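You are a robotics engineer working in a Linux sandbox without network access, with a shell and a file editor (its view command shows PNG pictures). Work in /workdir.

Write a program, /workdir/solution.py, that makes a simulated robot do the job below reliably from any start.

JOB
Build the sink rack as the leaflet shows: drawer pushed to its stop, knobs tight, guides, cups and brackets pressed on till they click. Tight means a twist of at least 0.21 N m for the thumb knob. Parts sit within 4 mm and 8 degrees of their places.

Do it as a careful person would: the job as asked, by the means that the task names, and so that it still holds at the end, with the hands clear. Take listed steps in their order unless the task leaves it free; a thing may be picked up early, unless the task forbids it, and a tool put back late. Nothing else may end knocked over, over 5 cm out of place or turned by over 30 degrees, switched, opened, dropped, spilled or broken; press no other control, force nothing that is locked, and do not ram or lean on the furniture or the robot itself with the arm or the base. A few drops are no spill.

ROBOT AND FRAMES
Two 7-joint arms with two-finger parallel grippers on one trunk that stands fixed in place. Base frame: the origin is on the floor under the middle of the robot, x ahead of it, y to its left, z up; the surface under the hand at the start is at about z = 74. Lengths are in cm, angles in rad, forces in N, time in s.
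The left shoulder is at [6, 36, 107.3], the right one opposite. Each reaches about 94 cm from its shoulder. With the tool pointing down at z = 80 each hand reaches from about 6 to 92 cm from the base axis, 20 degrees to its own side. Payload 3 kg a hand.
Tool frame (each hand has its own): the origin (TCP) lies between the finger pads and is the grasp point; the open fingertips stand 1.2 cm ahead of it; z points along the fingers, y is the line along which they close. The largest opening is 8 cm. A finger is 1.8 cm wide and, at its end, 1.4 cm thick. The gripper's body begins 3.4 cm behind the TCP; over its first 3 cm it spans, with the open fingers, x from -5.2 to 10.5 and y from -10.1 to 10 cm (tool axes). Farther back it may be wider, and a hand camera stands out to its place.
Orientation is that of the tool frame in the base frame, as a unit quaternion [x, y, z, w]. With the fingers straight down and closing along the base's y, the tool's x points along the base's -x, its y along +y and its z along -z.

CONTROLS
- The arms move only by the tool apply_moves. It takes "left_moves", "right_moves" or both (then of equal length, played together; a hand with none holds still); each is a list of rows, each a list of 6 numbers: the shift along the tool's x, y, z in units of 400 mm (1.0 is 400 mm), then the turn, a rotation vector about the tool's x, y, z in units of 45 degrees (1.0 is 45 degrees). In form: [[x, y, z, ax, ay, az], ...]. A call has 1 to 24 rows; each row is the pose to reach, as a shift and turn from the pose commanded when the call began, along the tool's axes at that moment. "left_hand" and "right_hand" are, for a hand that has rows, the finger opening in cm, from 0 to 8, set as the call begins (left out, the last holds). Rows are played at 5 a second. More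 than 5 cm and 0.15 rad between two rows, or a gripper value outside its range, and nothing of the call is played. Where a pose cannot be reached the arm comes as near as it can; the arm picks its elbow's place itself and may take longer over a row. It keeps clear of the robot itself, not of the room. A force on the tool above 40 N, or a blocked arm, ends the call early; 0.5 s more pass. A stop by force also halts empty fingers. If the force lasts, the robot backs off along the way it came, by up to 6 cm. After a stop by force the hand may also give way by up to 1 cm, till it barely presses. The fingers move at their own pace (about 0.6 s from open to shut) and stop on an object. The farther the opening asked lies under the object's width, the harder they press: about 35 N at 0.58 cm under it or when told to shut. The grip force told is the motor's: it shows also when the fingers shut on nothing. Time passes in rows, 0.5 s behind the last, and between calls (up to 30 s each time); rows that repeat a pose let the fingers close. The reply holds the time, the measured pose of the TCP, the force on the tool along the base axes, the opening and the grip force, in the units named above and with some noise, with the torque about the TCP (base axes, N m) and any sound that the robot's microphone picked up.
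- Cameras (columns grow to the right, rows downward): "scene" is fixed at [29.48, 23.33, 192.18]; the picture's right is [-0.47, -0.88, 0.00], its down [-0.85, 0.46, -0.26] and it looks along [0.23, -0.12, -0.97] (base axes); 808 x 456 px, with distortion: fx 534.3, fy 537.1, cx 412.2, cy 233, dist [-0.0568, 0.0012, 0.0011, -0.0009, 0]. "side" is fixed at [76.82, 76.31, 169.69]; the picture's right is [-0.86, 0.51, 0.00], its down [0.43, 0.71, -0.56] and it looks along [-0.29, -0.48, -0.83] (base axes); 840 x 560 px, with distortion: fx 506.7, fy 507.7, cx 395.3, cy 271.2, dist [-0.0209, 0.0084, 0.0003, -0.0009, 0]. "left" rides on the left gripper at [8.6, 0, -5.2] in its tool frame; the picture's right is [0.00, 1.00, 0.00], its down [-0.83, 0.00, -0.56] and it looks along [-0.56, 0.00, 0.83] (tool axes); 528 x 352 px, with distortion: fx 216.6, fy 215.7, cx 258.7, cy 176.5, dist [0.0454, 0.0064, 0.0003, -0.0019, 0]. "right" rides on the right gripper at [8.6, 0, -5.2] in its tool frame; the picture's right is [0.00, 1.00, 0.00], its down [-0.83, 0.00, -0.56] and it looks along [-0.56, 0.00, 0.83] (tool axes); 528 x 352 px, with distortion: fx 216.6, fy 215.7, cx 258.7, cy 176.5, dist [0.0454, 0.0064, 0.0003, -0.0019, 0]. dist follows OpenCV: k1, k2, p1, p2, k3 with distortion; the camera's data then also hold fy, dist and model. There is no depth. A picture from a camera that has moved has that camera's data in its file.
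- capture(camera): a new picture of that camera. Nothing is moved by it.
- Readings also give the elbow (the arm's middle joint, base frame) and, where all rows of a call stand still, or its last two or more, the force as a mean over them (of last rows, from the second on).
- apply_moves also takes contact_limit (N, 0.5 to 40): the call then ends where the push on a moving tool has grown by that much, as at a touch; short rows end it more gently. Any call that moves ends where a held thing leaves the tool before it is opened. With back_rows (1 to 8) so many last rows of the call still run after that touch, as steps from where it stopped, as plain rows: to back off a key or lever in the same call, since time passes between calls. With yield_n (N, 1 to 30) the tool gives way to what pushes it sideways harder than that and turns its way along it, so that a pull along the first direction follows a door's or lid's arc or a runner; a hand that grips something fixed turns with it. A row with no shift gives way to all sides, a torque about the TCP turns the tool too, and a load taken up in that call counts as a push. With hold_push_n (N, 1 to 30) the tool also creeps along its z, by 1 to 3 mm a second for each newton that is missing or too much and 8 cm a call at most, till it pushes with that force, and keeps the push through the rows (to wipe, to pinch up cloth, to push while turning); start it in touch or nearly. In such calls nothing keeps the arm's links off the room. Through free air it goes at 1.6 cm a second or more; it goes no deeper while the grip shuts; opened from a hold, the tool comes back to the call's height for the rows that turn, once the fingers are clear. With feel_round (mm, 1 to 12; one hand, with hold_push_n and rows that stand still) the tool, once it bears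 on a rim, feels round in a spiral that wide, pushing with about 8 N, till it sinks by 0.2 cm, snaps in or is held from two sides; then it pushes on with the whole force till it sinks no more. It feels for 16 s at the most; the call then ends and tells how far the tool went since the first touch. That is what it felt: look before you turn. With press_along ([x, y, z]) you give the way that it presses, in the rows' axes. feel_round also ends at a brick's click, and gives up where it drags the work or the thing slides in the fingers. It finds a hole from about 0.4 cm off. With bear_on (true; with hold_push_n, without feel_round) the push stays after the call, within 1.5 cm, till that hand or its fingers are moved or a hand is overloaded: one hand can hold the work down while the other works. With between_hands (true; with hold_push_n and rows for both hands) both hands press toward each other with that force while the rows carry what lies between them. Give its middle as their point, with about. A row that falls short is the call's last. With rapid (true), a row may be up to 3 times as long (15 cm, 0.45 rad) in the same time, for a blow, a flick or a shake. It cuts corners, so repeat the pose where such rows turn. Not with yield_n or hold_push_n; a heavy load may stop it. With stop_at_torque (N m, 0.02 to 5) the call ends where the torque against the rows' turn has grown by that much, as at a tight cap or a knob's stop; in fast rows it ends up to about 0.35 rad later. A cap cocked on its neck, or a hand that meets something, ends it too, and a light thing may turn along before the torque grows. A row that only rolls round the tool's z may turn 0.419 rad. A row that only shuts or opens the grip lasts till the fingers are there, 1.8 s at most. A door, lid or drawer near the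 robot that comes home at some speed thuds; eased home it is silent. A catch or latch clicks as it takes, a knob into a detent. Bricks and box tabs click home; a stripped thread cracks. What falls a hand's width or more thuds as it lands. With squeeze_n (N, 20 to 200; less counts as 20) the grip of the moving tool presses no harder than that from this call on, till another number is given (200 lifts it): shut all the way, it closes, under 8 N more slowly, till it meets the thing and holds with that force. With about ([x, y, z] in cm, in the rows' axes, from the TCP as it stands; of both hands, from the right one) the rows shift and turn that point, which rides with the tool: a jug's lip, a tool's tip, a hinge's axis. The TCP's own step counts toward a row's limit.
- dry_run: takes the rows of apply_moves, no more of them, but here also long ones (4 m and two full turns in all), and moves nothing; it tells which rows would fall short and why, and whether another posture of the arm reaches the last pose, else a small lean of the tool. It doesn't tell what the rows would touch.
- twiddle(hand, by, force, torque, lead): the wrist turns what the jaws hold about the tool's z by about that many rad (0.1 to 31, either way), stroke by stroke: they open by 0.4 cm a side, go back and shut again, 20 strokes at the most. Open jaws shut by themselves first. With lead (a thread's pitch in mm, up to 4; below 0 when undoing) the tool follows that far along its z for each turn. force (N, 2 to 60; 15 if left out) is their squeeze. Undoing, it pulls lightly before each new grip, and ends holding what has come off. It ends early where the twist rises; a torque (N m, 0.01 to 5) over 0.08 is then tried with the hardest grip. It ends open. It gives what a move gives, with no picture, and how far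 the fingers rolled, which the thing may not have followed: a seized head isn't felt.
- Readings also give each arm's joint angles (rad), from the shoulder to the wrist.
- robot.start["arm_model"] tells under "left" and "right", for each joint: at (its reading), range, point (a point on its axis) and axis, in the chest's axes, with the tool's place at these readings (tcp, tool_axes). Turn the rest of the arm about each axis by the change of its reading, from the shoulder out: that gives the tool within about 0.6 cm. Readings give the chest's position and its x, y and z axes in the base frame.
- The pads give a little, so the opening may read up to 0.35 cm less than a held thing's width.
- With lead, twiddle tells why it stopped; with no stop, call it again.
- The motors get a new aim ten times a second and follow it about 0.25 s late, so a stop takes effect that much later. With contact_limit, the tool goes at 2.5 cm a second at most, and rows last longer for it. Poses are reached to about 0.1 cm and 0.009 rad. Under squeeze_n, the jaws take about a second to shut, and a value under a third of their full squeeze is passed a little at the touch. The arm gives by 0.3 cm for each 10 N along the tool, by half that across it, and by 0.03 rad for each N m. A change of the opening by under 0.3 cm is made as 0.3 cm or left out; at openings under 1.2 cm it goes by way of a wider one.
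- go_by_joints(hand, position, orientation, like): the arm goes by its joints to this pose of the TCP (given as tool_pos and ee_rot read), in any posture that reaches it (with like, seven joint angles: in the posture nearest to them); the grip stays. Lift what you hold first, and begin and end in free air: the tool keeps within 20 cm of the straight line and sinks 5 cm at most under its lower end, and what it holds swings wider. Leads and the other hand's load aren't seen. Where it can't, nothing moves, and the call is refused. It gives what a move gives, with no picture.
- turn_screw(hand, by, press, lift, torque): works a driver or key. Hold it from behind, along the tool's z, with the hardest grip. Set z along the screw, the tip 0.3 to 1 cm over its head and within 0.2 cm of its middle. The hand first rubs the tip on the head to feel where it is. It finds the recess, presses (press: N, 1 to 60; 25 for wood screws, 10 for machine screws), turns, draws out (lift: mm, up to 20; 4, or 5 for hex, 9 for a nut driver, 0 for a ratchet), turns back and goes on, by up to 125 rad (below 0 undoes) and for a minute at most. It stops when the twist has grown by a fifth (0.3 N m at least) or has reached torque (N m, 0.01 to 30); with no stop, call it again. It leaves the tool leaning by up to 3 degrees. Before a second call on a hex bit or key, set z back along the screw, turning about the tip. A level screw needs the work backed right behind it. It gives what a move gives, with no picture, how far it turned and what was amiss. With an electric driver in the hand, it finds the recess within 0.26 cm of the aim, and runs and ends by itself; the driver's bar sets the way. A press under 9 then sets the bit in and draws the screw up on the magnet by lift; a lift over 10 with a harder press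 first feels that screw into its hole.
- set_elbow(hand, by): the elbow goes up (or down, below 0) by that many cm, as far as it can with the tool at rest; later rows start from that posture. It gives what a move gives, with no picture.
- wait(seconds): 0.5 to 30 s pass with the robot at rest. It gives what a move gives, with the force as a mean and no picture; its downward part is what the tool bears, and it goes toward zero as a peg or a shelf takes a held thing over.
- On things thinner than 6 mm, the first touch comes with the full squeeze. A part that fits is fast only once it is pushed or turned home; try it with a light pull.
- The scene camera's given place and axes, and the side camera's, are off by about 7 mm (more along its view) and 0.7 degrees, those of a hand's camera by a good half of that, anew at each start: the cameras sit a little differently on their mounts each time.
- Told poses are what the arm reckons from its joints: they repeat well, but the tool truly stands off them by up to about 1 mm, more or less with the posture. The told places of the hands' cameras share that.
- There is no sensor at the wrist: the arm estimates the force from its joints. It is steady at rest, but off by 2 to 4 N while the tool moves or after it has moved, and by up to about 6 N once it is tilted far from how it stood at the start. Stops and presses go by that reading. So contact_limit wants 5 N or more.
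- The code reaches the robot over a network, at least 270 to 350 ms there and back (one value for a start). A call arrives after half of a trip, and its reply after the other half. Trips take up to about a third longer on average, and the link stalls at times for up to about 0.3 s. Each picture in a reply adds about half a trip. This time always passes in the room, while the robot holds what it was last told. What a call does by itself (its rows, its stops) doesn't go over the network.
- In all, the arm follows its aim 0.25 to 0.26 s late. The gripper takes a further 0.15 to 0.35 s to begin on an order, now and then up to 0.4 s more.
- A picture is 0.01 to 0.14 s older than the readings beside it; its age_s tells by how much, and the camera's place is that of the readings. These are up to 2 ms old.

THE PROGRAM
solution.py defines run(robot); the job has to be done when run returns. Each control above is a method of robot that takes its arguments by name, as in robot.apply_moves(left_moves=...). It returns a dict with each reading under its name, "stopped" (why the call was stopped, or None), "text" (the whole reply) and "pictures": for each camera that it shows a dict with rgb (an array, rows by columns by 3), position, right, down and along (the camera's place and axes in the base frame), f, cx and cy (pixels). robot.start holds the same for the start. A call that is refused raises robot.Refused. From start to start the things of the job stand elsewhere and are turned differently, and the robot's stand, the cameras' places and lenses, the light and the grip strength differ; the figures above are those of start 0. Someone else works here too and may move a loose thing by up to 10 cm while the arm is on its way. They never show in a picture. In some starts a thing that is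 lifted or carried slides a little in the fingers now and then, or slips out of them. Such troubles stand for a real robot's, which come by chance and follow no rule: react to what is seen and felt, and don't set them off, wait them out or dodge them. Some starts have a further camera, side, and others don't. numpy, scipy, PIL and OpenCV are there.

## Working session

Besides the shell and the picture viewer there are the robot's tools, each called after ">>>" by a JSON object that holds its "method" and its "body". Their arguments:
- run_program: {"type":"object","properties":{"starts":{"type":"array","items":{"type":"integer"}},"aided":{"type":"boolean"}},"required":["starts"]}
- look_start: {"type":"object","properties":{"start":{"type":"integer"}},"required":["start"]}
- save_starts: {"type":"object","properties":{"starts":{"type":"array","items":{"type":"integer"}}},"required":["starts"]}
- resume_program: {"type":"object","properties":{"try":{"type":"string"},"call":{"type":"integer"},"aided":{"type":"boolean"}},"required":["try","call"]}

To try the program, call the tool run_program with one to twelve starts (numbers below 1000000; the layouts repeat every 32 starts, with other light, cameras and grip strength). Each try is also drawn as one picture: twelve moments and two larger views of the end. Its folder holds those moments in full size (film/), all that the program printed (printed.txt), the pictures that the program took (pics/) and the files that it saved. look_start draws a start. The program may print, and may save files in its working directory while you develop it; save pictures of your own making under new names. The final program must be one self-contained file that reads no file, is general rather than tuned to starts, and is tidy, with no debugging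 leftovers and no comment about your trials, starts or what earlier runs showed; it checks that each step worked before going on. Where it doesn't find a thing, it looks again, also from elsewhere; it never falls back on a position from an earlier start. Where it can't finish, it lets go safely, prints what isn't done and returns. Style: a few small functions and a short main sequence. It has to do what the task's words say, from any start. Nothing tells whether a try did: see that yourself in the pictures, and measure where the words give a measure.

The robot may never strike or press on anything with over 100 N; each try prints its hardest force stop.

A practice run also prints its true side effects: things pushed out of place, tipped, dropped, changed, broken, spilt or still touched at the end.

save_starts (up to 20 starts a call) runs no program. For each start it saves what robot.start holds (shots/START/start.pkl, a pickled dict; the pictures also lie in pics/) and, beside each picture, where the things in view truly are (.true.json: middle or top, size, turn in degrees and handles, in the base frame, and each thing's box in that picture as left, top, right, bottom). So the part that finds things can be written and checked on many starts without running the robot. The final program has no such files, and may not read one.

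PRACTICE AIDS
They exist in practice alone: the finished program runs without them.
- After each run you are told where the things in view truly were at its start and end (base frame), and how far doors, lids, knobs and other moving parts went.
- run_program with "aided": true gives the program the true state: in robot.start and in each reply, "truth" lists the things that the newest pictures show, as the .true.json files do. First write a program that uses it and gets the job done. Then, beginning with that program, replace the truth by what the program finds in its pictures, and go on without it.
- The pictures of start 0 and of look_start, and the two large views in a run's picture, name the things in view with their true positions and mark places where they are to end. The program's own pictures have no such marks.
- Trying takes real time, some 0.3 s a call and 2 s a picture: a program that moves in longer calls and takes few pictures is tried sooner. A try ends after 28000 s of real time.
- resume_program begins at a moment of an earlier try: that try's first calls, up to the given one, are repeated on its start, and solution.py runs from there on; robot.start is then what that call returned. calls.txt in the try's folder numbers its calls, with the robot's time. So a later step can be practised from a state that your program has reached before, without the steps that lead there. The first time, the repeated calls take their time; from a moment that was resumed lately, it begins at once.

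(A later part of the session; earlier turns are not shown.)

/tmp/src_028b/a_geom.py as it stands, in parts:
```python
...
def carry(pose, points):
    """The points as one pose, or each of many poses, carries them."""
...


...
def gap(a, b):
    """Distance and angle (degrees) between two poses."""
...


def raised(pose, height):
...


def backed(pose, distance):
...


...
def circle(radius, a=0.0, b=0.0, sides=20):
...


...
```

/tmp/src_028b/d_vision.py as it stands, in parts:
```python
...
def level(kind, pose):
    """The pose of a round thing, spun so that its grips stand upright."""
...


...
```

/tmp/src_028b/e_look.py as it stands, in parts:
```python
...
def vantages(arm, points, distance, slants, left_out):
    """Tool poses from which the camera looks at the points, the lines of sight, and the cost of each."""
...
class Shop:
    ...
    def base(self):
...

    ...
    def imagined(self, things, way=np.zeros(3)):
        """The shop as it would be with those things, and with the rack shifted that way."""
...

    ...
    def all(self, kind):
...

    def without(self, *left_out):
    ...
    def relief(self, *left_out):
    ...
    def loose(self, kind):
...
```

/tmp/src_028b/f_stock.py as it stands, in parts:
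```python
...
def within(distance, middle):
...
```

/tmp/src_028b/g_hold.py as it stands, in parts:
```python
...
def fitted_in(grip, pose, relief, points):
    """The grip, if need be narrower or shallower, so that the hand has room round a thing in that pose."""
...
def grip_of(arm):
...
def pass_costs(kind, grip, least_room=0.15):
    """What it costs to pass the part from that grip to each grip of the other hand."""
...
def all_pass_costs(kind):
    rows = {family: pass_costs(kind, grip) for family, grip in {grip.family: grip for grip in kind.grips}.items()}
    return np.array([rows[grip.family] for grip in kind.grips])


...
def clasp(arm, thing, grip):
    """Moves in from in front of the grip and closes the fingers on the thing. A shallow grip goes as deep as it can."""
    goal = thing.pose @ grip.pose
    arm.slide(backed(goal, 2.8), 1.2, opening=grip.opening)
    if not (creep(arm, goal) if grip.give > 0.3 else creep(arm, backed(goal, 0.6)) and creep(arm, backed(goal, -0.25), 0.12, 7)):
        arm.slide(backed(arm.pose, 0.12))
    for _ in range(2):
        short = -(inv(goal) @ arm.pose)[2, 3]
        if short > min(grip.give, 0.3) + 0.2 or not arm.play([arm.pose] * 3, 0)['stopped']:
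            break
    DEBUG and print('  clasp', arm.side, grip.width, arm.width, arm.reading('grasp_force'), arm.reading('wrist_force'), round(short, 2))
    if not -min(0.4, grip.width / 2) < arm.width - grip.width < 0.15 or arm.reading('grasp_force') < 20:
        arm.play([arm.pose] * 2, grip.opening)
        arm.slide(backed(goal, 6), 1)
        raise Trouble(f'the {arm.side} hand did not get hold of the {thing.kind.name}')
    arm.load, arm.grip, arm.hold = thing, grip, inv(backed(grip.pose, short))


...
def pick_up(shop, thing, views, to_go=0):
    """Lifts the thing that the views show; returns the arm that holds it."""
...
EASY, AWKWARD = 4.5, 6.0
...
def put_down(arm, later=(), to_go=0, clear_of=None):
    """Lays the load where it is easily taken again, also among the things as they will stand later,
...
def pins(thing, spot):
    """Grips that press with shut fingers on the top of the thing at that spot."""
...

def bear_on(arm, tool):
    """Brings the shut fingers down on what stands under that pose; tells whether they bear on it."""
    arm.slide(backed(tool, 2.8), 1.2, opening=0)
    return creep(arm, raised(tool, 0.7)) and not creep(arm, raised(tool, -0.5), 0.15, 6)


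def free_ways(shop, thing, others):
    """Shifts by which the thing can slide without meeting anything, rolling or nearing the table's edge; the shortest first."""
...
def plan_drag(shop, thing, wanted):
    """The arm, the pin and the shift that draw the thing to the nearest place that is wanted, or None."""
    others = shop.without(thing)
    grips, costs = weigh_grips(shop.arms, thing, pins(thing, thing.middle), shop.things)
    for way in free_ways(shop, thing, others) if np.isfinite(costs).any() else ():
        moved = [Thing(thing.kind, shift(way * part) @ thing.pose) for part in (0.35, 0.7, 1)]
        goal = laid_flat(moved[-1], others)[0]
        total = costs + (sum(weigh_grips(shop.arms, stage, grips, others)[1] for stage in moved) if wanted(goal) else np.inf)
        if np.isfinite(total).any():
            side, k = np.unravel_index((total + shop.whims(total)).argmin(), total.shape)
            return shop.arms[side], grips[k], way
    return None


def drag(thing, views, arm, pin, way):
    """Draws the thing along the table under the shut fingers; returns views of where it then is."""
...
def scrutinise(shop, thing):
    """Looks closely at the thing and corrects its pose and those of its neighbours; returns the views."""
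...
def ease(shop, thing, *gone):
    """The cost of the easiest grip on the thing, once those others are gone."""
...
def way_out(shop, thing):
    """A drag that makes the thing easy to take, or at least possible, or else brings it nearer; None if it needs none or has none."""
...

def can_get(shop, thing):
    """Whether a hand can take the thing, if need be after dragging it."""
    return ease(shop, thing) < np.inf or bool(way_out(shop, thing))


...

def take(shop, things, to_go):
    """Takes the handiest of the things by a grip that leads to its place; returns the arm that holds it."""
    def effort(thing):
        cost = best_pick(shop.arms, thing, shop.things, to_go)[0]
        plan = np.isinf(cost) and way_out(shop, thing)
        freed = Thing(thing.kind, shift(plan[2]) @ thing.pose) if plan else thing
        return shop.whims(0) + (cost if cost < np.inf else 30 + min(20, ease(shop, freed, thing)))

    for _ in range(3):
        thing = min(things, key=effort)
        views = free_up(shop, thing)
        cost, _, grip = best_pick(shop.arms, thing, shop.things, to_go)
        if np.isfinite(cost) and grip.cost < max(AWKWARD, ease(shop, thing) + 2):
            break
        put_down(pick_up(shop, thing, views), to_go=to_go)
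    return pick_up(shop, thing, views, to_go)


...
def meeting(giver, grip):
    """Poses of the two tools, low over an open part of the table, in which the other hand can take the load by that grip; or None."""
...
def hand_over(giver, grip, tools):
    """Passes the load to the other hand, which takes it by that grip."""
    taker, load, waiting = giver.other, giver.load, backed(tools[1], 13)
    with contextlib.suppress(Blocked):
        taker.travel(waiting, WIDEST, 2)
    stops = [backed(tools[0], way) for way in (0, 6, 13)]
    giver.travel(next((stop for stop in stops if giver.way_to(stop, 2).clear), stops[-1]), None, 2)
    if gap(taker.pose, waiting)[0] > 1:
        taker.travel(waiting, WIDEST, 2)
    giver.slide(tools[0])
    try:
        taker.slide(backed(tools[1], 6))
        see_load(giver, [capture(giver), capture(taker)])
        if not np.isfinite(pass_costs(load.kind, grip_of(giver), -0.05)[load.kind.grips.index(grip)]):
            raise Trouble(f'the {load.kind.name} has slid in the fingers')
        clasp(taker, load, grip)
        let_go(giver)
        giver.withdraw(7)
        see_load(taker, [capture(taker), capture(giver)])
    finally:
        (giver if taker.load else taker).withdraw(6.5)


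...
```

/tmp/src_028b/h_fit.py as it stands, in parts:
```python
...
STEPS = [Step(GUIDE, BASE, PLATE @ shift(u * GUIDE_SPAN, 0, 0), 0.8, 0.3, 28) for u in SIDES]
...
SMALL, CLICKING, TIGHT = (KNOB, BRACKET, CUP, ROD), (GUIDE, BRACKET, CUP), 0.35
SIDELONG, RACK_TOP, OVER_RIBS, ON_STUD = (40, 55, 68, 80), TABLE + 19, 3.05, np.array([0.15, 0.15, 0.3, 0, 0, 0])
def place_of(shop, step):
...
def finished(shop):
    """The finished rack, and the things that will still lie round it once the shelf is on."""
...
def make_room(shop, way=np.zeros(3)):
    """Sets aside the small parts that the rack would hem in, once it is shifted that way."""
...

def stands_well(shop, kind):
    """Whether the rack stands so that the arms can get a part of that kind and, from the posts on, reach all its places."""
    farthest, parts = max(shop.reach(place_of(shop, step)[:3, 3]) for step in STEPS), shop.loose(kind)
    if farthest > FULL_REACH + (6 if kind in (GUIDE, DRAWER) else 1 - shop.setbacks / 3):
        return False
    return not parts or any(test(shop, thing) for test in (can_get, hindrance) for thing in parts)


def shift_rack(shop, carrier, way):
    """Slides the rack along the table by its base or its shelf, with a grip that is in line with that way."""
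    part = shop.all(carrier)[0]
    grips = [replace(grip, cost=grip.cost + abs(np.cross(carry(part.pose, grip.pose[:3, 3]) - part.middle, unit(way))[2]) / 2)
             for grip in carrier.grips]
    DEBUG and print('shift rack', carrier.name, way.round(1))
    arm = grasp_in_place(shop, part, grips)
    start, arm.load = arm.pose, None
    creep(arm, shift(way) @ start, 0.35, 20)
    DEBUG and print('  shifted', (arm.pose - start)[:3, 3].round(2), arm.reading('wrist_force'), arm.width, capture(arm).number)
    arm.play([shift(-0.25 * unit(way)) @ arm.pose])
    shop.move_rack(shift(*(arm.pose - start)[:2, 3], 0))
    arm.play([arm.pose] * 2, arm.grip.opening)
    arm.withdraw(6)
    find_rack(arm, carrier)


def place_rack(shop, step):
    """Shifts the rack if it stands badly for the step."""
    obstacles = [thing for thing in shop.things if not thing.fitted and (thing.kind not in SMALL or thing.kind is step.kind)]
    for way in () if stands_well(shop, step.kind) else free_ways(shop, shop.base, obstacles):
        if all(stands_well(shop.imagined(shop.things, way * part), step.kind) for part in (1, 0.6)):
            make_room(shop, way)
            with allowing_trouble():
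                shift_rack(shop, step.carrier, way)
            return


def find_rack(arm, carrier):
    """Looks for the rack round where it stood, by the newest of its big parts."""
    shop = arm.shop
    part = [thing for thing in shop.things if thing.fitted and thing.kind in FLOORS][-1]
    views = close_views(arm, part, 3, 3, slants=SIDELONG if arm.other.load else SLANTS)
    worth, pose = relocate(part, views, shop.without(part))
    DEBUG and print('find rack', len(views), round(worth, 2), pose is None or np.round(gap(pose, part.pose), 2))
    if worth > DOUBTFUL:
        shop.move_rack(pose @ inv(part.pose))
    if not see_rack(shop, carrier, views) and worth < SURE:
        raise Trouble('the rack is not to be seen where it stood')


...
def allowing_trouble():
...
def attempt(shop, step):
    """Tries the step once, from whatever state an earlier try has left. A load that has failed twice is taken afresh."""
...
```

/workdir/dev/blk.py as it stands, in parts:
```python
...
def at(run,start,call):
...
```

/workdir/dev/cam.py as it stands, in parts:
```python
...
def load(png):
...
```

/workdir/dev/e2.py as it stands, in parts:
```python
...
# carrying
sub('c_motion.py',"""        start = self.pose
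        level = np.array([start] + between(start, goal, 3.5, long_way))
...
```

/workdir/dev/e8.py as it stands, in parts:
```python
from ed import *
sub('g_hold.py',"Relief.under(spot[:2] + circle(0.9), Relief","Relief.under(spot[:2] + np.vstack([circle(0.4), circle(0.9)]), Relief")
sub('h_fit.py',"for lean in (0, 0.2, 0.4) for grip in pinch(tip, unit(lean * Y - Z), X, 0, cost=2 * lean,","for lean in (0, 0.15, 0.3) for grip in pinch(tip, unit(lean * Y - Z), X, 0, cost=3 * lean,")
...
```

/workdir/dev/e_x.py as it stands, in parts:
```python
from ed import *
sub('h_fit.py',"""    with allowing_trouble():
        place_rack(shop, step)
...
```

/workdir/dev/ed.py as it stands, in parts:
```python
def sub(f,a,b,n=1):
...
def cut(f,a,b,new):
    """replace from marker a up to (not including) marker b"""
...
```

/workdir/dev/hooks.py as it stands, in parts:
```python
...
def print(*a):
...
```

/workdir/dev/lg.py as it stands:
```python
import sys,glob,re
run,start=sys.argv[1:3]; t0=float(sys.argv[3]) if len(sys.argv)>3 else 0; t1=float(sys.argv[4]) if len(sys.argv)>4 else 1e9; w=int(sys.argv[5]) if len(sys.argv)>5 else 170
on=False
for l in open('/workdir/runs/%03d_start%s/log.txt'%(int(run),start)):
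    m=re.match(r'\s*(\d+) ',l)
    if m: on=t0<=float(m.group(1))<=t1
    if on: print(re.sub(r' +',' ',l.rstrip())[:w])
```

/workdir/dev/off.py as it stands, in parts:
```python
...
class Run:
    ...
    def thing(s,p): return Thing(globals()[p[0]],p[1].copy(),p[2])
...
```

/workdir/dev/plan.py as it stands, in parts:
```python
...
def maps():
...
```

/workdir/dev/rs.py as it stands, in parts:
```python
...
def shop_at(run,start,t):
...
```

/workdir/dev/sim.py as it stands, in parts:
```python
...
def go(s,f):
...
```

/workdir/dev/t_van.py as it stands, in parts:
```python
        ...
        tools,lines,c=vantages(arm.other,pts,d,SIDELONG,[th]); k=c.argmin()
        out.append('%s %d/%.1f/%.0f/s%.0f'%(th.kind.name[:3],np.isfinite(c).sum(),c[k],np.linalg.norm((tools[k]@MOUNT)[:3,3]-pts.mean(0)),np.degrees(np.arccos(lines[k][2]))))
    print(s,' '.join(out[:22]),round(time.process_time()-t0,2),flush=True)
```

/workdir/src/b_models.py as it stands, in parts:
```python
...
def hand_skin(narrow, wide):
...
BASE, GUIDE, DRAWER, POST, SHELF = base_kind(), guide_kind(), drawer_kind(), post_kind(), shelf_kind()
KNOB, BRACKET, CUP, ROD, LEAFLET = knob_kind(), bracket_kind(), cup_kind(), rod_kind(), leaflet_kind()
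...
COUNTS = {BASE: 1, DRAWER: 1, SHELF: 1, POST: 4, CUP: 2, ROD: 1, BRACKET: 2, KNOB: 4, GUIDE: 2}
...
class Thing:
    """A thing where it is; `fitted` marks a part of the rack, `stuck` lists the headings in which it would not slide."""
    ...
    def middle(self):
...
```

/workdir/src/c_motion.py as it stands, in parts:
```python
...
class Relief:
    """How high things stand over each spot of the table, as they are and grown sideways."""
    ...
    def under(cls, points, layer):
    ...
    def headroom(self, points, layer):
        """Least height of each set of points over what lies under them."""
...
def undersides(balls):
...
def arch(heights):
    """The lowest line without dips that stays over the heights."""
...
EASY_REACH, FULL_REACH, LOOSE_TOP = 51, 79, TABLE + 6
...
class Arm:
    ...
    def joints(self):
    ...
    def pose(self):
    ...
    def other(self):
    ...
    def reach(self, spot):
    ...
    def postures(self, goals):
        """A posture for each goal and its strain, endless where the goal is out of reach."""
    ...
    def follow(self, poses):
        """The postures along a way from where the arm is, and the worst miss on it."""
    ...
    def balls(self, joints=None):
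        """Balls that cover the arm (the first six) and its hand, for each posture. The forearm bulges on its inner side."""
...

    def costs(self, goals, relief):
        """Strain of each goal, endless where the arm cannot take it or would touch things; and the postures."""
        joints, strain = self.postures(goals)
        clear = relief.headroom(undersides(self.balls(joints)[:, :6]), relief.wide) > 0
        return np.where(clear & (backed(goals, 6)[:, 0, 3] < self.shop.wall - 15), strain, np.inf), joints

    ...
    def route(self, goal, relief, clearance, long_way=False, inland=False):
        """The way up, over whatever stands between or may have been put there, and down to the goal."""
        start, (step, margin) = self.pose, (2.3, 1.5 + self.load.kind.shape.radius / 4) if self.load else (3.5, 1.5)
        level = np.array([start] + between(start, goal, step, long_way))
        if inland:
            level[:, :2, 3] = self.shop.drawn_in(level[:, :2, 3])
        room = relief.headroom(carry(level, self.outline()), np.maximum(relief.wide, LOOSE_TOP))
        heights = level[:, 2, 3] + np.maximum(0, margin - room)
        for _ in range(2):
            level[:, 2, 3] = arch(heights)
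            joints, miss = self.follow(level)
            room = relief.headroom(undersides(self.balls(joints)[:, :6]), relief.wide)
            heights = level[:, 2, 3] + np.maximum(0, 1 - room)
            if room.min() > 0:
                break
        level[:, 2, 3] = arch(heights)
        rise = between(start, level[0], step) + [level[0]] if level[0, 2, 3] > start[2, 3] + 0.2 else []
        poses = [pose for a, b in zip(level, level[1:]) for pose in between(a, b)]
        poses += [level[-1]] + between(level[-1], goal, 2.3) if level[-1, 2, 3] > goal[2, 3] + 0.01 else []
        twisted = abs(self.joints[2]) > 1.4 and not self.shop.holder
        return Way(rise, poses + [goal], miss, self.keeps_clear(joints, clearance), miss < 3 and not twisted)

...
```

```bash
cd /workdir/dev; python - <<'E'
from ed import *
sub('c_motion.py','''    def costs(self, goals, relief):''','''    def headroom(self, joints, relief):
        """How high the arm stands over the things under it, in each of the postures."""
        return relief.headroom(undersides(self.balls(joints)[:, :6]), relief.wide)

    def costs(self, goals, relief):''')
sub('c_motion.py','''        clear = relief.headroom(undersides(self.balls(joints)[:, :6]), relief.wide) > 0
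        return np.where(clear & (backed(goals, 6)[:, 0, 3] < self.shop.wall - 15), strain, np.inf), joints''','''        clear = (self.headroom(joints, relief) > 0.7) & (backed(goals, 6)[:, 0, 3] < self.shop.wall - 15)
        return np.where(clear, strain, np.inf), joints''')
cut('c_motion.py','''            joints, miss = self.follow(level)
''','''        level[:, 2, 3] = arch(heights)
        rise =''','''            joints, miss = self.follow(level)
            room = self.headroom(joints, relief)
            heights = level[:, 2, 3] + np.maximum(0, 1.5 - room)
            if room.min() > 0.5:
                break
        cramped = room[-1] - (level[-1] - goal)[2, 3] < (0 if self.shop.holder else 7) and abs(joints[-1, 2]) > 0.3
''')
sub('c_motion.py',"miss < 3 and not twisted)","miss < 3 and not (twisted or cramped))")
# holding
sub('g_hold.py',"rows = {family: pass_costs(kind, grip) for","rows = {family: pass_costs(kind, grip, 0.18) for")
sub('g_hold.py',"if short > min(grip.give, 0.3) + 0.2 or","if short > min(grip.give, 0.3) + 0.2 or")
sub('g_hold.py','''        if not np.isfinite(pass_costs(load.kind, grip_of(giver), -0.05)[load.kind.grips.index(grip)]):
''','''        hands_meet = np.isinf(pass_costs(load.kind, grip_of(giver), -0.05)[load.kind.grips.index(grip)])
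        if hands_meet or gap(load.pose @ grip.pose, tools[1])[1] > 25:
''')
sub('g_hold.py','''def bear_on(arm, tool):''','''def crest(thing):
    """The middle of the highest part of the thing's top, near its middle."""
    spots = thing.middle[:2] + np.vstack([circle(radius) for radius in (0.3, 0.6, 0.9, 1.2, 1.5)])
    heights = Relief.under(spots, Relief([thing], np.zeros(Relief.SIZE)).top)
    return spots[heights > heights.max() - 0.2].mean(0)


def bear_on(arm, tool):''')
sub('g_hold.py',"pins(thing, thing.middle), shop.things)","pins(thing, crest(thing)), shop.things)")
cut('g_hold.py','def can_get(shop, thing):','def take(shop, things, to_go):','''def is_handy(shop, thing):
    return ease(shop, thing) < AWKWARD


def can_get(shop, thing):
    """Whether a hand can take the thing, if need be after dragging it."""
    return ease(shop, thing) < np.inf or bool(way_out(shop, thing))


def hindrance(shop, thing, test=can_get):
    """The smallest loose part without which the thing would pass the test, or None."""
    near = [other for other in shop.without(thing) if other.kind in COUNTS and not other.fitted and within(18, thing.middle)(other.middle)]
    near.sort(key=lambda other: other.kind.shape.radius)
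    return next((other for other in near if ease(shop, other) < np.inf and test(shop.imagined(shop.without(other)), thing)), None)


def free_up(shop, thing):
    """Looks at the thing and, while no grip on it is easy, drags it clear or takes a neighbour away. Returns views of it."""
    views = scrutinise(shop, thing)
    for _ in range(4):
        plan = way_out(shop, thing)
        hemmed_in = (thing.stuck or not plan) and np.isinf(ease(shop, thing))
        if other := hemmed_in and hindrance(shop, thing, is_handy if plan else can_get):
            put_down(pick_up(shop, other, scrutinise(shop, other)), finished(shop), clear_of=thing)
            views = scrutinise(shop, thing)
        elif plan:
            views = drag(thing, views, *plan)
        else:
            thing.stuck.clear()
            break
    return views


''')
cut('h_fit.py','def stands_well(shop, kind):','def shift_rack(','''def stands_well(shop, kind, tests):
    """Whether the rack stands so that a part of that kind passes one of the tests and, from the posts on, the arms reach all its places."""
    farthest, parts = max(shop.reach(place_of(shop, step)[:3, 3]) for step in STEPS), shop.loose(kind)
    if farthest > FULL_REACH + (6 if kind in (GUIDE, DRAWER) else 1 - shop.setbacks / 3):
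        return False
    return not parts or any(test(shop, thing) for test in tests for thing in parts)


''')
cut('h_fit.py','def place_rack(shop, step):','def find_rack(','''def better_stand(shop, kind, tests):
    """The shortest shift by which the rack comes to stand well with room to spare, or None."""
    obstacles = [thing for thing in shop.things if not thing.fitted and (thing.kind not in SMALL or thing.kind is kind)]
    return next((way for way in free_ways(shop, shop.base, obstacles)
                 if all(stands_well(shop.imagined(shop.things, way * part), kind, tests) for part in (0.6, 1))), None)


def place_rack(shop, step):
    """Shifts the rack if it stands badly for the step. After setbacks, it goes so far that the part is handy if it can."""
    for tests in [(is_handy,), (can_get, hindrance)][shop.setbacks < 2:]:
        if stands_well(shop, step.kind, tests):
            return
        if (way := better_stand(shop, step.kind, tests)) is not None:
            make_room(shop, way)
            with allowing_trouble():
                shift_rack(shop, step.carrier, way)
            return


''')
E
cat lib.py | head -30; cat sim.py
```

```text
"""loads the src modules into one namespace"""
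import glob as _g
for _f in sorted(_g.glob('/workdir/src/[a-z]_*.py')): exec(compile(open(_f).read(),_f,'exec'),globals())
np.set_printoptions(precision=2,suppress=True,linewidth=200)
Kind.__repr__=lambda s:s.name; Thing.__repr__=lambda s:'%s%s'%(s.kind.name,s.middle.round(1))
"""plays the planner on saved maps, with the motions faked"""
from plan import *
import lib; g=vars(lib); LOG=[]
def f_scrut(shop,thing): return []
def f_pick(shop,thing,views,to_go=0):
    cost,arm,grip=best_pick(shop.arms,thing,shop.things,to_go)
    if np.isinf(cost): raise Trouble('NO WAY %s %s'%(thing.kind.name,thing.middle.round(1)))
    if grip.cost>4.5 or cost>14: LOG.append('%s%s w%.1f c%.0f/%.0f'%(thing.kind.name,thing.middle[:2].round(),grip.width,grip.cost,cost))
    shop.things.remove(thing); arm.load,arm.grip,arm.hold=thing,grip,inv(grip.pose); return arm
def f_draw(thing,views,arm,pin,way):
    LOG.append('DRAG %s%s by %s'%(thing.kind.name,thing.middle[:2].round(),way[:2].round())); thing.pose=laid_flat(Thing(thing.kind,shift(way)@thing.pose),arm.shop.without(thing))[0].pose; return []
_goal=[None]
def f_travel(self,goal,*a): _goal[0]=goal
def f_creep(arm,goal,*a): return False
def f_let(arm):
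    t,arm.load=arm.load,None; m=t.middle; t.pose=raised(_goal[0],-2.5)@arm.hold; arm.shop.things.append(t); LOG.append('aside %s%s>%s'%(t.kind.name,m[:2].round(),t.middle[:2].round()))
def f_mount(shop,step):
    place=place_of(shop,step)
    if not shop.loose(step.kind): LOG.append('-'+step.kind.name); shop.things.append(Thing(step.kind,place,True)); return
    tg=costs_to_go(shop,step.kind,place,shop.things)
    if np.isinf(tg).all(): raise Trouble('NOPLACE')
    arm=take(shop,shop.loose(step.kind),tg); t,arm.load=arm.load,None; t.pose,t.fitted=place,True; shop.things.append(t)
def f_shift(shop,carrier,way):
    part=shop.all(carrier)[0]; c=best_pick(shop.arms,part,shop.things)[0]; LOG.append('SHIFT %s %s c%.0f'%(carrier.name,way[:2].round(),c)); c<np.inf and shop.move_rack(shift(way))
g['shift_rack']=f_shift
Arm.travel=f_travel; Arm.withdraw=lambda *a:None
g.update(scrutinise=f_scrut,pick_up=f_pick,drag=f_draw,creep=f_creep,let_go=f_let,mount=f_mount,find_rack=lambda *a:None,recover=lambda *a:None,look_again=lambda *a:None,review=lambda *a:None,print=lambda *a:LOG.append('!'+str(a[0])) if '!'+str(a[0]) not in LOG else None)
def go(s,f):
    shop=shop_of(f); LOG.clear(); t=time.process_time()
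    for x in list(shop.things):
        if x.middle[0]>105: shop.things.remove(x)
        elif x.kind in COUNTS and not x.fitted:
            fl,a=laid_flat(x,shop.without(x))
            if a<6 and abs(fl.middle[2]-x.middle[2])<.3: x.pose=fl.pose
    for k,step in enumerate(STEPS):
        if not persist(shop,attempt,step):
            LOG.append('FAILED %d'%k); [shop.things.remove(x) for x in shop.loose(step.kind)[:1]]; shop.things.append(Thing(step.kind,place_of(shop,step),True))
    print(s,'(%.0fs)'%(time.process_time()-t),'; '.join(LOG).replace('.]',']').replace('. ',' ').replace('[ ','['),flush=True)
if __name__=='__main__':
    M=maps()
    for s in ([int(a) for a in sys.argv[1:]] or M): go(s,M[s])
```

```bash
cd /workdir/dev; export OMP_NUM_THREADS=1 OPENBLAS_NUM_THREADS=1; (timeout 560 python sim.py $(seq 0 2 31) > /tmp/s1.txt 2>&1 & timeout 560 python sim.py $(seq 1 2 31) > /tmp/s2.txt 2>&1; wait); cat /tmp/s1.txt /tmp/s2.txt | sort -n | cut -c1-420
```

```text
0 (20s) aside bracket[49 -3]>[53 -32]; aside cup[73  8]>[42 69]; knob[39 39] w3.8 c4/14
1 (28s) DRAG guide[70 -33] by [2 -6]; DRAG guide[71 -23] by [-0 -17]; bracket[52 -43] w2.0 c6/19; rod[44 -36] w1.0 c5/10
2 (21s) aside knob[55  8]>[75 56]; SHIFT shelf [-3  3] c0
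3 (20s) aside knob[45  9]>[77 -39]; aside bracket[51 -13]>[82 -44]; aside cup[43 -4]>[42 -3]
4 (14s) bracket[75 -13] w1.1 c3/17
5 (14s) aside cup[54 -13]>[83 47]; bracket[89 -29] w2.0 c2/16
6 (18s) DRAG bracket[37 -32] by [-1 -1]
7 (16s) aside bracket[80 -14]>[68 -16]
8 (18s) aside knob[54 10]>[56 -35]; aside cup[56 -0]>[52  6]; bracket[48 -3] w1.1 c2/16
9 (19s) aside knob[80 22]>[78 56]; DRAG cup[85 -9] by [-2  3]; aside cup[83 -6]>[67 60]; aside cup[57 -5]>[52 19]; knob[47 29] w3.8 c5/16
10 (21s) aside knob[73 24]>[72 61]; aside knob[45 17]>[77 -8]; DRAG bracket[46 -24] by [-1  1]
11 (19s) aside knob[54  4]>[81 -20]; aside bracket[52 -4]>[47 16]; aside cup[56 -12]>[69 59]
12 (19s) aside bracket[69 -7]>[72 -47]; aside cup[41 -15]>[38  8]; aside knob[37  1]>[72 20]; -guide; bracket[32 -42] w1.1 c3/15
13 (15s) aside knob[41  9]>[80 -37]; -guide; knob[48 52] w3.8 c5/15; bracket[42 -11] w1.1 c1/15; bracket[73 -23] w2.0 c2/15
14 (13s) 
15 (16s) aside cup[49 -2]>[47  1]
17 (16s) DRAG guide[83 -23] by [1 -1]
19 (15s) aside cup[53  1]>[74 61]
21 (20s) aside knob[89 25]>[62 -16]; DRAG cup[90 11] by [-3  3]; aside cup[87 14]>[57  8]; aside knob[60 22]>[68 -12]; aside bracket[62 -2]>[76 63]; SHIFT base [-5  3] c1; knob[52 42] w3.8 c5/16
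23 (20s) knob[61 17] w3.8 c5/5; aside knob[61 17]>[63 -31]; aside bracket[83 -4]>[82 -49]; aside cup[58 -19]>[59 -23]; DRAG guide[83 -40] by [1 -1]
25 (19s) aside knob[53 29]>[75 66]; DRAG cup[54 -4] by [-2  1]; cup[52 -3] w5.6 c6/6; aside cup[52 -3]>[47 29]; guide[42 -19] w7.6 c8/14; bracket[46 -2] w2.0 c2/16
27 (15s) 
29 (15s) 
31 (17s) aside bracket[79 -1]>[80 -49]; aside cup[78  6]>[79 21]; knob[46 36] w1.6 c5/9; bracket[66 -36] w2.0 c1/15
```

```bash
cd /workdir/dev; tail -3 /tmp/s1.txt | cut -c1-300; export OMP_NUM_THREADS=1 OPENBLAS_NUM_THREADS=1; python - <<'E'
from plan import *
M=maps(); print({k:v.split('/')[3] for k,v in M.items()})
E
(timeout 250 python sim.py 16 > /tmp/s1.txt 2>&1 & timeout 250 python sim.py 18 20 22 24 26 28 30 > /tmp/s2.txt 2>&1; wait); cat /tmp/s1.txt /tmp/s2.txt | cut -c1-420
```

```text
10 (21s) aside knob[73 24]>[72 61]; aside knob[45 17]>[77 -8]; DRAG bracket[46 -24] by [-1  1]
12 (19s) aside bracket[69 -7]>[72 -47]; aside cup[41 -15]>[38  8]; aside knob[37  1]>[72 20]; -guide; bracket[32 -42] w1.1 c3/15
14 (13s) 
{0: '028_start32', 1: '027_start65', 2: '028_start34', 3: '027_start67', 4: '024_start68', 5: '027_start69', 6: '025_start102', 7: '027_start71', 8: '027_start72', 9: '028_start73', 10: '028_start74', 11: '028_start75', 12: '025_start76', 13: '028_start77', 14: '025_start78', 15: '025_start79', 16: '027_start80', 17: '028_start81', 18: '028_start82', 19: '028_start83', 20: '028_start84', 21: '027_start85', 22: '025_start54', 23: '025_start55', 24: '027_start56', 25: '025_start57', 26: '027_start58', 27: '028_start27', 28: '027_start92', 29: '028_start29', 30: '027_start62', 31: '027_start63'}
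18 (17s) aside cup[40 -9]>[72 -23]; guide[69 -37] w2.0 c5/11; DRAG guide[69 -7] by [-1  2]
20 (19s) aside bracket[54  1]>[78 64]; DRAG guide[59 -11] by [-3 -2]; guide[56 -13] w2.0 c4/15
22 (21s) DRAG cup[52 -8] by [-1  2]; aside cup[51 -7]>[47 24]; DRAG guide[76  5] by [-3  2]; guide[73  7] w2.0 c4/16; bracket[57 -29] w2.0 c4/17
24 (22s) aside knob[44 18]>[76 -34]; aside bracket[75 -0]>[64 63]; aside cup[44  0]>[43  1]
26 (17s) aside bracket[70 -18]>[52 -13]
28 (23s) aside knob[57  4]>[76 51]; guide[72 -35] w7.6 c9/15; aside cup[58 -9]>[69 55]; SHIFT base [-4  1] c1; DRAG bracket[93 -45] by [-2 -1]; aside bracket[91 -46]>[81 -23]
30 (18s) aside knob[43 -2]>[65 46]; DRAG guide[46 -23] by [-2 -1]
```

```bash
cd /workdir/dev; export OMP_NUM_THREADS=1 OPENBLAS_NUM_THREADS=1; cat > sim16.py <<'E'
from sim import *
import sim,builtins
class L(list):
    def append(s,x): builtins.print('%.0f'%time.process_time(),x,flush=True); list.append(s,x)
sim.LOG=L(); 
go(16,maps()[16])
E
timeout 100 python sim16.py; python lg.py 27 80 250 700 150 | grep -E "pick|drag|shift rack|put down|no way"
```

```text
9 aside drawer[ 78. -14.]>[57.  5.]
10 DRAG guide[ 91. -20.] by [-2.  1.]
12 guide[ 89. -20.] w7.6 c10/14
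 339 pick drawer [ 77.7 -14. 77.3] right [8.1 0. 5.1] 0.25 1.0 0.0 0.0 0.45 [ 0. -0. -1.]
 354 put down drawer [57.8 5. 74. ]
 384 drag guide [ 91.2 -20.5 74.4] [ -3.4 -12.6 0. ] [ 0.53 -0.23 -0.82]
 418 pick guide [ 87.8 -32.5 74.5] right [-1.6 -1.3 1. ] 2 0.7 13.7 3.7 0.04 [ 0.2 0.46 -0.87]
 571 drag guide [89.2 -9.1 74.5] [-1.4 -1.4 0. ] [ 0.57 -0.01 -0.82]
 602 pick guide [ 87.7 -10.3 74.4] right [-1.2 0. 1. ] 7.6 0.7 13.3 8.1 0.39 [ 0.43 0. -0.9 ]
 684 pick drawer [57.1 5. 77. ] left [-8.1 0. 5.1] 0.25 1.0 0.0 -0.0 0.45 [-0. 0. -1.]
```

```bash
cd /workdir/dev; export OMP_NUM_THREADS=1 OPENBLAS_NUM_THREADS=1; cat > t16.py <<'E'
from rs import *
import lib
shop,r=shop_at(27,80,571)
g=[t for t in shop.loose(GUIDE)][0]; print(g, shop.all(LEAFLET))
others=shop.without(g); relief=Relief(others,shop.ground)
grips=pins(g,crest(g)); tools=g.pose@np.array([x.pose for x in grips])
arm=shop.arms[1]
for name,grips in (('pins',grips),('grips',GUIDE.grips)):
  tools=g.pose@np.array([x.pose for x in grips])
  for k,t in enumerate(tools):
    if t[2,2]>-0.6: continue
    st=np.array([t,backed(t,6),raised(t,10)]); j,s=arm.postures(st)
    if not np.isfinite(s).all(): continue
    sk=hand_skin(8.,8.); short=sk[sk[:,2]>-16.6]
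    print(name,k,t[:3,2].round(2),'strain',s.round(1),'links',arm.headroom(j,relief).round(1),'front',relief.headroom(carry(backed(t,6),sk),relief.near).round(1),relief.headroom(carry(backed(t,6),short),relief.near).round(1),'wall',(backed(st,6)[:,0,3]<shop.wall-15).all(),'fit',round(fitted_in(grips[k],g.pose,relief,np.vstack([carry(o.pose,o.kind.shape.points) for o in others])).cost,1))
E
python t16.py
```

```text
guide[89.3 -9.  74.3] [leaflet[101.3  15.4  87.7]]
pins 34 [ 0.57 -0.01 -0.82] strain [2.5 0.1 0.1] links [ 0.  5. 10.] front 4.6 4.6 wall True fit 1.1
pins 35 [ 0.57 -0.01 -0.82] strain [2.4 0.1 0. ] links [ 0.1  5.  10.1] front 4.3 4.3 wall True fit inf
pins 44 [ 0.5   0.28 -0.82] strain [2.8 1.5 1. ] links [ 3.1  8.  13.1] front 5.4 5.4 wall True fit inf
pins 45 [ 0.5   0.28 -0.82] strain [1.7 0.3 0. ] links [ 3.1  8.  13.1] front 4.3 4.3 wall True fit inf
```

```bash
cd /workdir/dev; export OMP_NUM_THREADS=1 OPENBLAS_NUM_THREADS=1; cat > t16b.py <<'E'
from blk import *
shop,r=shop_at(27,80,571)
g=[t for t in shop.loose(GUIDE)][0]
def rep(shop,arm,j):
    relief=shop.relief(); b=arm.balls(j)[0][:6]
    for k,ball in enumerate(b):
        d=[(np.linalg.norm(carry(t.pose,t.kind.shape.points)-ball[:3],axis=1).min()-ball[3],t.kind.name) for t in shop.things]
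        print('  ',k,ball.round(1),'room',relief.headroom(undersides(ball[None]),relief.wide).round(1),'true',round(min(d)[0],1),min(d)[1])
arm=shop.arms[1]; t=g.pose@pins(g,crest(g))[34].pose; rep(shop,arm,arm.postures(t[None])[0])
print('29'); shop,arm=at(28,29,1185); rep(shop,arm,arm.joints[None]); j=arm.postures(backed(arm.pose,-0.55)[None])[0]; print(j,arm.joints); rep(shop,arm,j)
print('77'); shop,arm=at(28,77,1120); rep(shop,arm,arm.joints[None])
E
python t16b.py
```

```text
   0 [ 72.5 -15.3  89.8   6.3] room 8.0 true 5.0 cup
   1 [68.1 -8.1 86.7  6.3] room 0.0 true 0.3 cup
   2 [ 59.  -12.5  90.9   7.5] room 2.0 true 2.4 cup
   3 [ 50.  -19.8  96.7   8.5] room 14.2 true 10.3 cup
   4 [ 36.6 -25.7 102.5   9. ] room 19.5 true 22.4 rod
   5 [ 21.3 -30.8 104.9   9. ] room 21.9 true 33.0 rod
29
   0 [64.6  6.8 97.1  6.3] room 0.3 true 0.1 knob
   1 [59.1 -0.4 97.1  6.3] room -1.2 true -0.7 knob
   2 [ 52.    6.1 102.5   7.5] room 4.3 true 4.5 shelf
   3 [ 45.6  15.6 108.7   8.5] room 9.2 true 9.0 knob
   4 [ 35.1  24.3 116.4   9. ] room 22.4 true 17.2 knob
   5 [ 20.6  30.2 111.9   9. ] room 28.9 true 23.1 knob
[[ 0.55  1.03 -0.06  1.29  0.06  0.83 -2.88]] [ 0.31  1.04  0.27  1.29 -0.31  0.86 -2.69]
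   0 [63.5  5.6 96.6  6.3] room -1.7 true -1.2 knob
   1 [59.4 -2.4 96.5  6.3] room -0.3 true -0.1 knob
   2 [ 51.7   3.3 102.2   7.5] room 3.9 true 4.0 shelf
   3 [ 44.2  12.4 108.6   8.5] room 9.4 true 9.5 shelf
   4 [ 33.   20.1 116.6   9. ] room 33.6 true 18.3 knob
   5 [ 19.5  28.  112.    9. ] room 29.0 true 23.5 knob
77
   0 [51.4 29.6 98.2  6.3] room 15.9 true 7.3 knob
   1 [53.8 21.2 96.   6.3] room -0.9 true -0.6 knob
   2 [ 46.3  19.9 104.2   7.5] room 6.5 true 5.8 knob
   3 [ 36.9  20.9 114.3   8.5] room 31.8 true 18.0 knob
   4 [ 26.2  18.4 126.    9. ] room 43.0 true 32.7 knob
   5 [ 16.1  27.2 116.6   9. ] room 33.6 true 34.4 bracket
```

```bash
cd /workdir/dev; export OMP_NUM_THREADS=1 OPENBLAS_NUM_THREADS=1; python - <<'E'
from ed import *
sub('c_motion.py','''        clear = (self.headroom(joints, relief) > 0.7) & (backed(goals, 6)[:, 0, 3] < self.shop.wall - 15)
        return np.where(clear, strain, np.inf), joints''','''        room = self.headroom(joints, relief)
        clear = (room > -0.3) & (backed(goals, 6)[:, 0, 3] < self.shop.wall - 15)
        return np.where(clear, strain + 1.5 * np.maximum(0, 1.5 - room), np.inf), joints''')
sub('g_hold.py',"within(18, thing.middle)","within(26, thing.middle)")
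E
cat > t29.py <<'E'
from sim import *
from rs import shop_at
import sim,builtins
class L(list):
    def append(s,x): builtins.print('%.0f'%time.process_time(),x,flush=True); list.append(s,x)
sim.LOG=L()
for t,sb in ((2121,0),(2262,2)):
    shop,r=shop_at(28,29,t); builtins.print(shop.things)
    for shop.setbacks in range(sb,5):
        try: attempt(shop,STEPS[11]); break
        except Trouble as e: builtins.print(e)
E
(timeout 200 python sim16.py > /tmp/s1.txt 2>&1 & timeout 200 python t29.py > /tmp/s2.txt 2>&1; wait); cat /tmp/s1.txt /tmp/s2.txt | cut -c1-620
```

```text
11 aside drawer[ 78. -14.]>[57.  5.]
12 DRAG guide[ 91. -20.] by [-2.  1.]
14 guide[ 89. -20.] w7.6 c10/14
20 DRAG guide[89. -9.] by [-1. -2.]
22 guide[ 88. -11.] w7.6 c9/13
24 SHIFT base [-6.  2.] c1
16 (33s) aside drawer[78 -14]>[57  5]; DRAG guide[91 -20] by [-2  1]; guide[89 -20] w7.6 c10/14; DRAG guide[89 -9] by [-1 -2]; guide[88 -11] w7.6 c9/13; SHIFT base [-6  2] c1
[base[64.  12.9 75.9], leaflet[92.4 10.2 87.7], tray[ 60.3 -17.9  75.6], tray[58.  43.3 75. ], cup[ 53.4 -16.4  77.8], cup[53.3 -8.6 77.9], rod[ 46.5 -18.2  75.1], bracket[ 52.8 -36.5  74.8], bracket[ 79.1 -34.   74.8], guide[61.3 21.4 76.1], guide[66.5  4.4 76. ], drawer[64.2 13.  78.4], post[65.9 25.  82.5], post[72.4  4.  82.5], post[55.4 21.8 82.5], post[61.9  0.8 82.4], shelf[63.9 12.9 89.5], knob[65.9 25.  90.2], knob[74.7 -1.2 75.4], knob[72.4  4.  90.2], knob[55.4 21.7 90.2]]
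5 DRAG knob[75. -1.] by [-1. -1.]
5 knob[73. -3.] w3.8 c8/19
[base[64.  12.9 75.9], leaflet[92.6 10.1 87.7], tray[ 60.2 -18.   75.6], tray[58.  43.3 75. ], cup[ 53.4 -16.4  77.8], cup[53.3 -8.6 77.9], rod[ 46.5 -18.2  75.1], bracket[ 52.8 -36.5  74.8], bracket[ 79.1 -34.   74.8], guide[61.3 21.4 76. ], guide[66.6  4.4 76. ], drawer[64.3 13.  78.4], post[65.9 25.  82.4], post[72.5  4.  82.4], post[55.4 21.8 82.5], post[62.   0.8 82.4], shelf[63.9 12.9 89.5], knob[66.  25.  90.2], knob[72.3 -1.3 75.2], knob[72.5  4.  90.1], knob[55.4 21.8 90.2]]
11 !NO WAY knob [72.3 -1.3 75.2]
11 SHIFT shelf [-2.  1.] c0
12 DRAG knob[72. -1.] by [-2. -1.]
13 knob[71. -2.] w3.8 c7/17
```

```bash
cd /workdir/dev; export OMP_NUM_THREADS=1 OPENBLAS_NUM_THREADS=1; cat > t29b.py <<'E'
from rs import *
shop,r=shop_at(28,29,2262); k=shop.loose(KNOB)[0]
obstacles=[t for t in shop.things if not t.fitted and (t.kind not in SMALL or t.kind is KNOB)]
for w in free_ways(shop,shop.base,obstacles): print(w.round(1),round(ease(shop.imagined(shop.things,w),k),1))
print('no rack',ease(shop.imagined([t for t in shop.things if not t.fitted]),k), 'alone',ease(shop.imagined([k,shop.all(LEAFLET)[0]]),k))
print(np.argwhere(shop.table>0).min(0)*.2+Relief.CORNER)
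E
python t29b.py; cat top.py | head -30
```

```text
[-1.9  0.5  0. ] inf
[-1.7  1.   0. ] inf
[-2.  0.  0.] inf
[-1.4  1.4  0. ] inf
[-1.   1.7  0. ] inf
[-1.9 -0.5  0. ] inf
[-1.7 -1.   0. ] inf
[1.  1.7 0. ] inf
[-4.  0.  0.] inf
[-3.9  1.   0. ] inf
[-3.9 -1.   0. ] inf
[-3.5  2.   0. ] inf
[-3.5 -2.   0. ] inf
[3.9 1.  0. ] inf
[-6.  0.  0.] inf
[-5.8 -1.6  0. ] inf
[-5.8  1.6  0. ] inf
[-5.2 -3.   0. ] inf
[5.8 1.6 0. ] inf
[-9.  0.  0.] inf
[-8.7 -2.3  0. ] inf
[8.7 2.3 0. ] inf
no rack 0.0381064612746876 alone 0.0381064612746876
[ 39.8 -47.4]
from plan import *
COL={'white':(235,235,235),'dark':(60,60,60),'grey':(200,170,160),'beige':(130,180,210),'wood':(70,130,180),'brass':(40,190,220),'orange':(40,110,240),'green':(130,190,130),None:(150,150,150)}
def topview(shop,centre,half,size=320,extra=(),hands=()):
    s=size/2/half; im=np.full((size,size,3),255,np.uint8)
    px=lambda P:np.c_[size/2-(P[:,1]-centre[1])*s,size/2-(P[:,0]-centre[0])*s]
    g=np.mgrid[:size,:size]; P=np.stack([centre[0]-(g[0]-size/2)/s,centre[1]-(g[1]-size/2)/s],-1)
    im[Relief.under(P,shop.table)<0]=(90,110,130); im[Relief.under(P,shop.ground)>TABLE+.1]=(230,160,90)
    pcs=[(carry(t.pose,p.corners),p.tint) for t in list(shop.things)+list(extra) for p in t.kind.shape.pieces]
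    for C,tint in sorted(pcs,key=lambda c:c[0][:,2].max()):
        h=cv2.convexHull((px(C)*16).astype(np.int32)); cv2.fillConvexPoly(im,h,COL[tint],cv2.LINE_AA,4); cv2.polylines(im,[h],True,(0,0,0),1,cv2.LINE_AA,4)
    for pose,w in hands:
        for p in hand_kind(w).shape.pieces:
            h=cv2.convexHull((px(carry(pose,p.corners))*16).astype(np.int32)); cv2.polylines(im,[h],True,(0,0,255),1,cv2.LINE_AA,4)
    return im
if __name__=='__main__':
    M=maps(); ims=[]
    for a in sys.argv[2:]:
        s,x,y=a.split(':'); shop=shop_of(M[int(s)]); t=min(shop.things,key=lambda t:np.linalg.norm(t.middle[:2]-(float(x),float(y))))
        ims.append(label(topview(shop,t.middle,float(sys.argv[1]),280),'%s %s %s'%(s,t.kind.name,t.middle.round(1))))
    save(ims,5)
```

```bash
cd /workdir/dev; export OMP_NUM_THREADS=1 OPENBLAS_NUM_THREADS=1; cat > tv.py <<'E'
import sys,glob
if sys.argv[1]=='old':
    _gl=glob.glob; glob.glob=lambda p,**k:_gl(p.replace('/workdir/src/','/tmp/src_028/'),**k)
from rs import *
for start in (27,34,77,82):
    shop,r=shop_at(28,start,400); out=[]; last=-99; meet=[]
    for i,st in enumerate(r.states):
        holders=[s for s,a in st['arms'].items() if a['load']]
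        if len(holders)==1 and st['side']!=holders[0] and st['clock']>last+60:
            last=st['clock']; shop,_=shop_at(28,start,st['clock']-0.5); arm=shop.holder
            if arm is None: continue
            load=Thing(arm.load.kind,arm.pose@arm.hold)
            if np.linalg.norm(load.middle[:2]-shop.base.middle[:2])<16 and arm.pose[2,2]<-0.8:
                pts=carry(load.pose,load.kind.shape.points[::len(load.kind.shape.points)//14])
                c=vantages(arm.other,pts,11+load.kind.shape.radius,SIDELONG,[load])[2]; out.append('%s %d/%.1f'%(load.kind.name,np.isfinite(c).sum(),c.min()))
            elif len(meet)<8:
                o=pass_costs(load.kind,grip_of(arm)); o[[not g.fits for g in load.kind.grips]]+=5
                if np.isfinite(o).any(): meet.append('%s %s'%(load.kind.name,meeting(arm,load.kind.grips[o.argmin()]) is not None))
    print(start,out,meet,flush=True)
E
(timeout 400 python tv.py old > /tmp/s1.txt 2>&1 & timeout 400 python tv.py new > /tmp/s2.txt 2>&1; wait); cat /tmp/s1.txt /tmp/s2.txt | cut -c1-620
```

```text
27 ['shelf 113/2.1'] ['guide True', 'knob True', 'knob True', 'knob True', 'knob True', 'bracket True', 'bracket True', 'bracket True']
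34 ['post 60/2.8', 'shelf 127/2.0'] ['guide True', 'guide True', 'knob True', 'knob True', 'knob True', 'knob True', 'bracket True', 'bracket True']
77 ['guide 72/2.1', 'shelf 145/1.9'] ['guide True', 'knob True', 'knob True', 'knob True', 'knob True', 'bracket True', 'bracket True', 'bracket True']
82 ['shelf 153/1.9'] ['guide True', 'guide True', 'knob True', 'knob True', 'knob True', 'knob True', 'bracket True', 'bracket True']
27 ['shelf 109/2.1'] ['guide True', 'knob True', 'knob True', 'knob True', 'knob True', 'bracket True', 'bracket True', 'bracket True']
34 ['post 57/2.8', 'shelf 116/2.0'] ['guide True', 'guide True', 'knob True', 'knob True', 'knob True', 'knob True', 'bracket True', 'bracket True']
77 ['guide 72/2.1', 'shelf 134/1.9'] ['guide True', 'knob True', 'knob True', 'knob True', 'knob True', 'bracket True', 'bracket True', 'bracket True']
82 ['shelf 140/1.9'] ['guide True', 'guide True', 'knob True', 'knob True', 'knob True', 'knob True', 'bracket True', 'bracket True']
```

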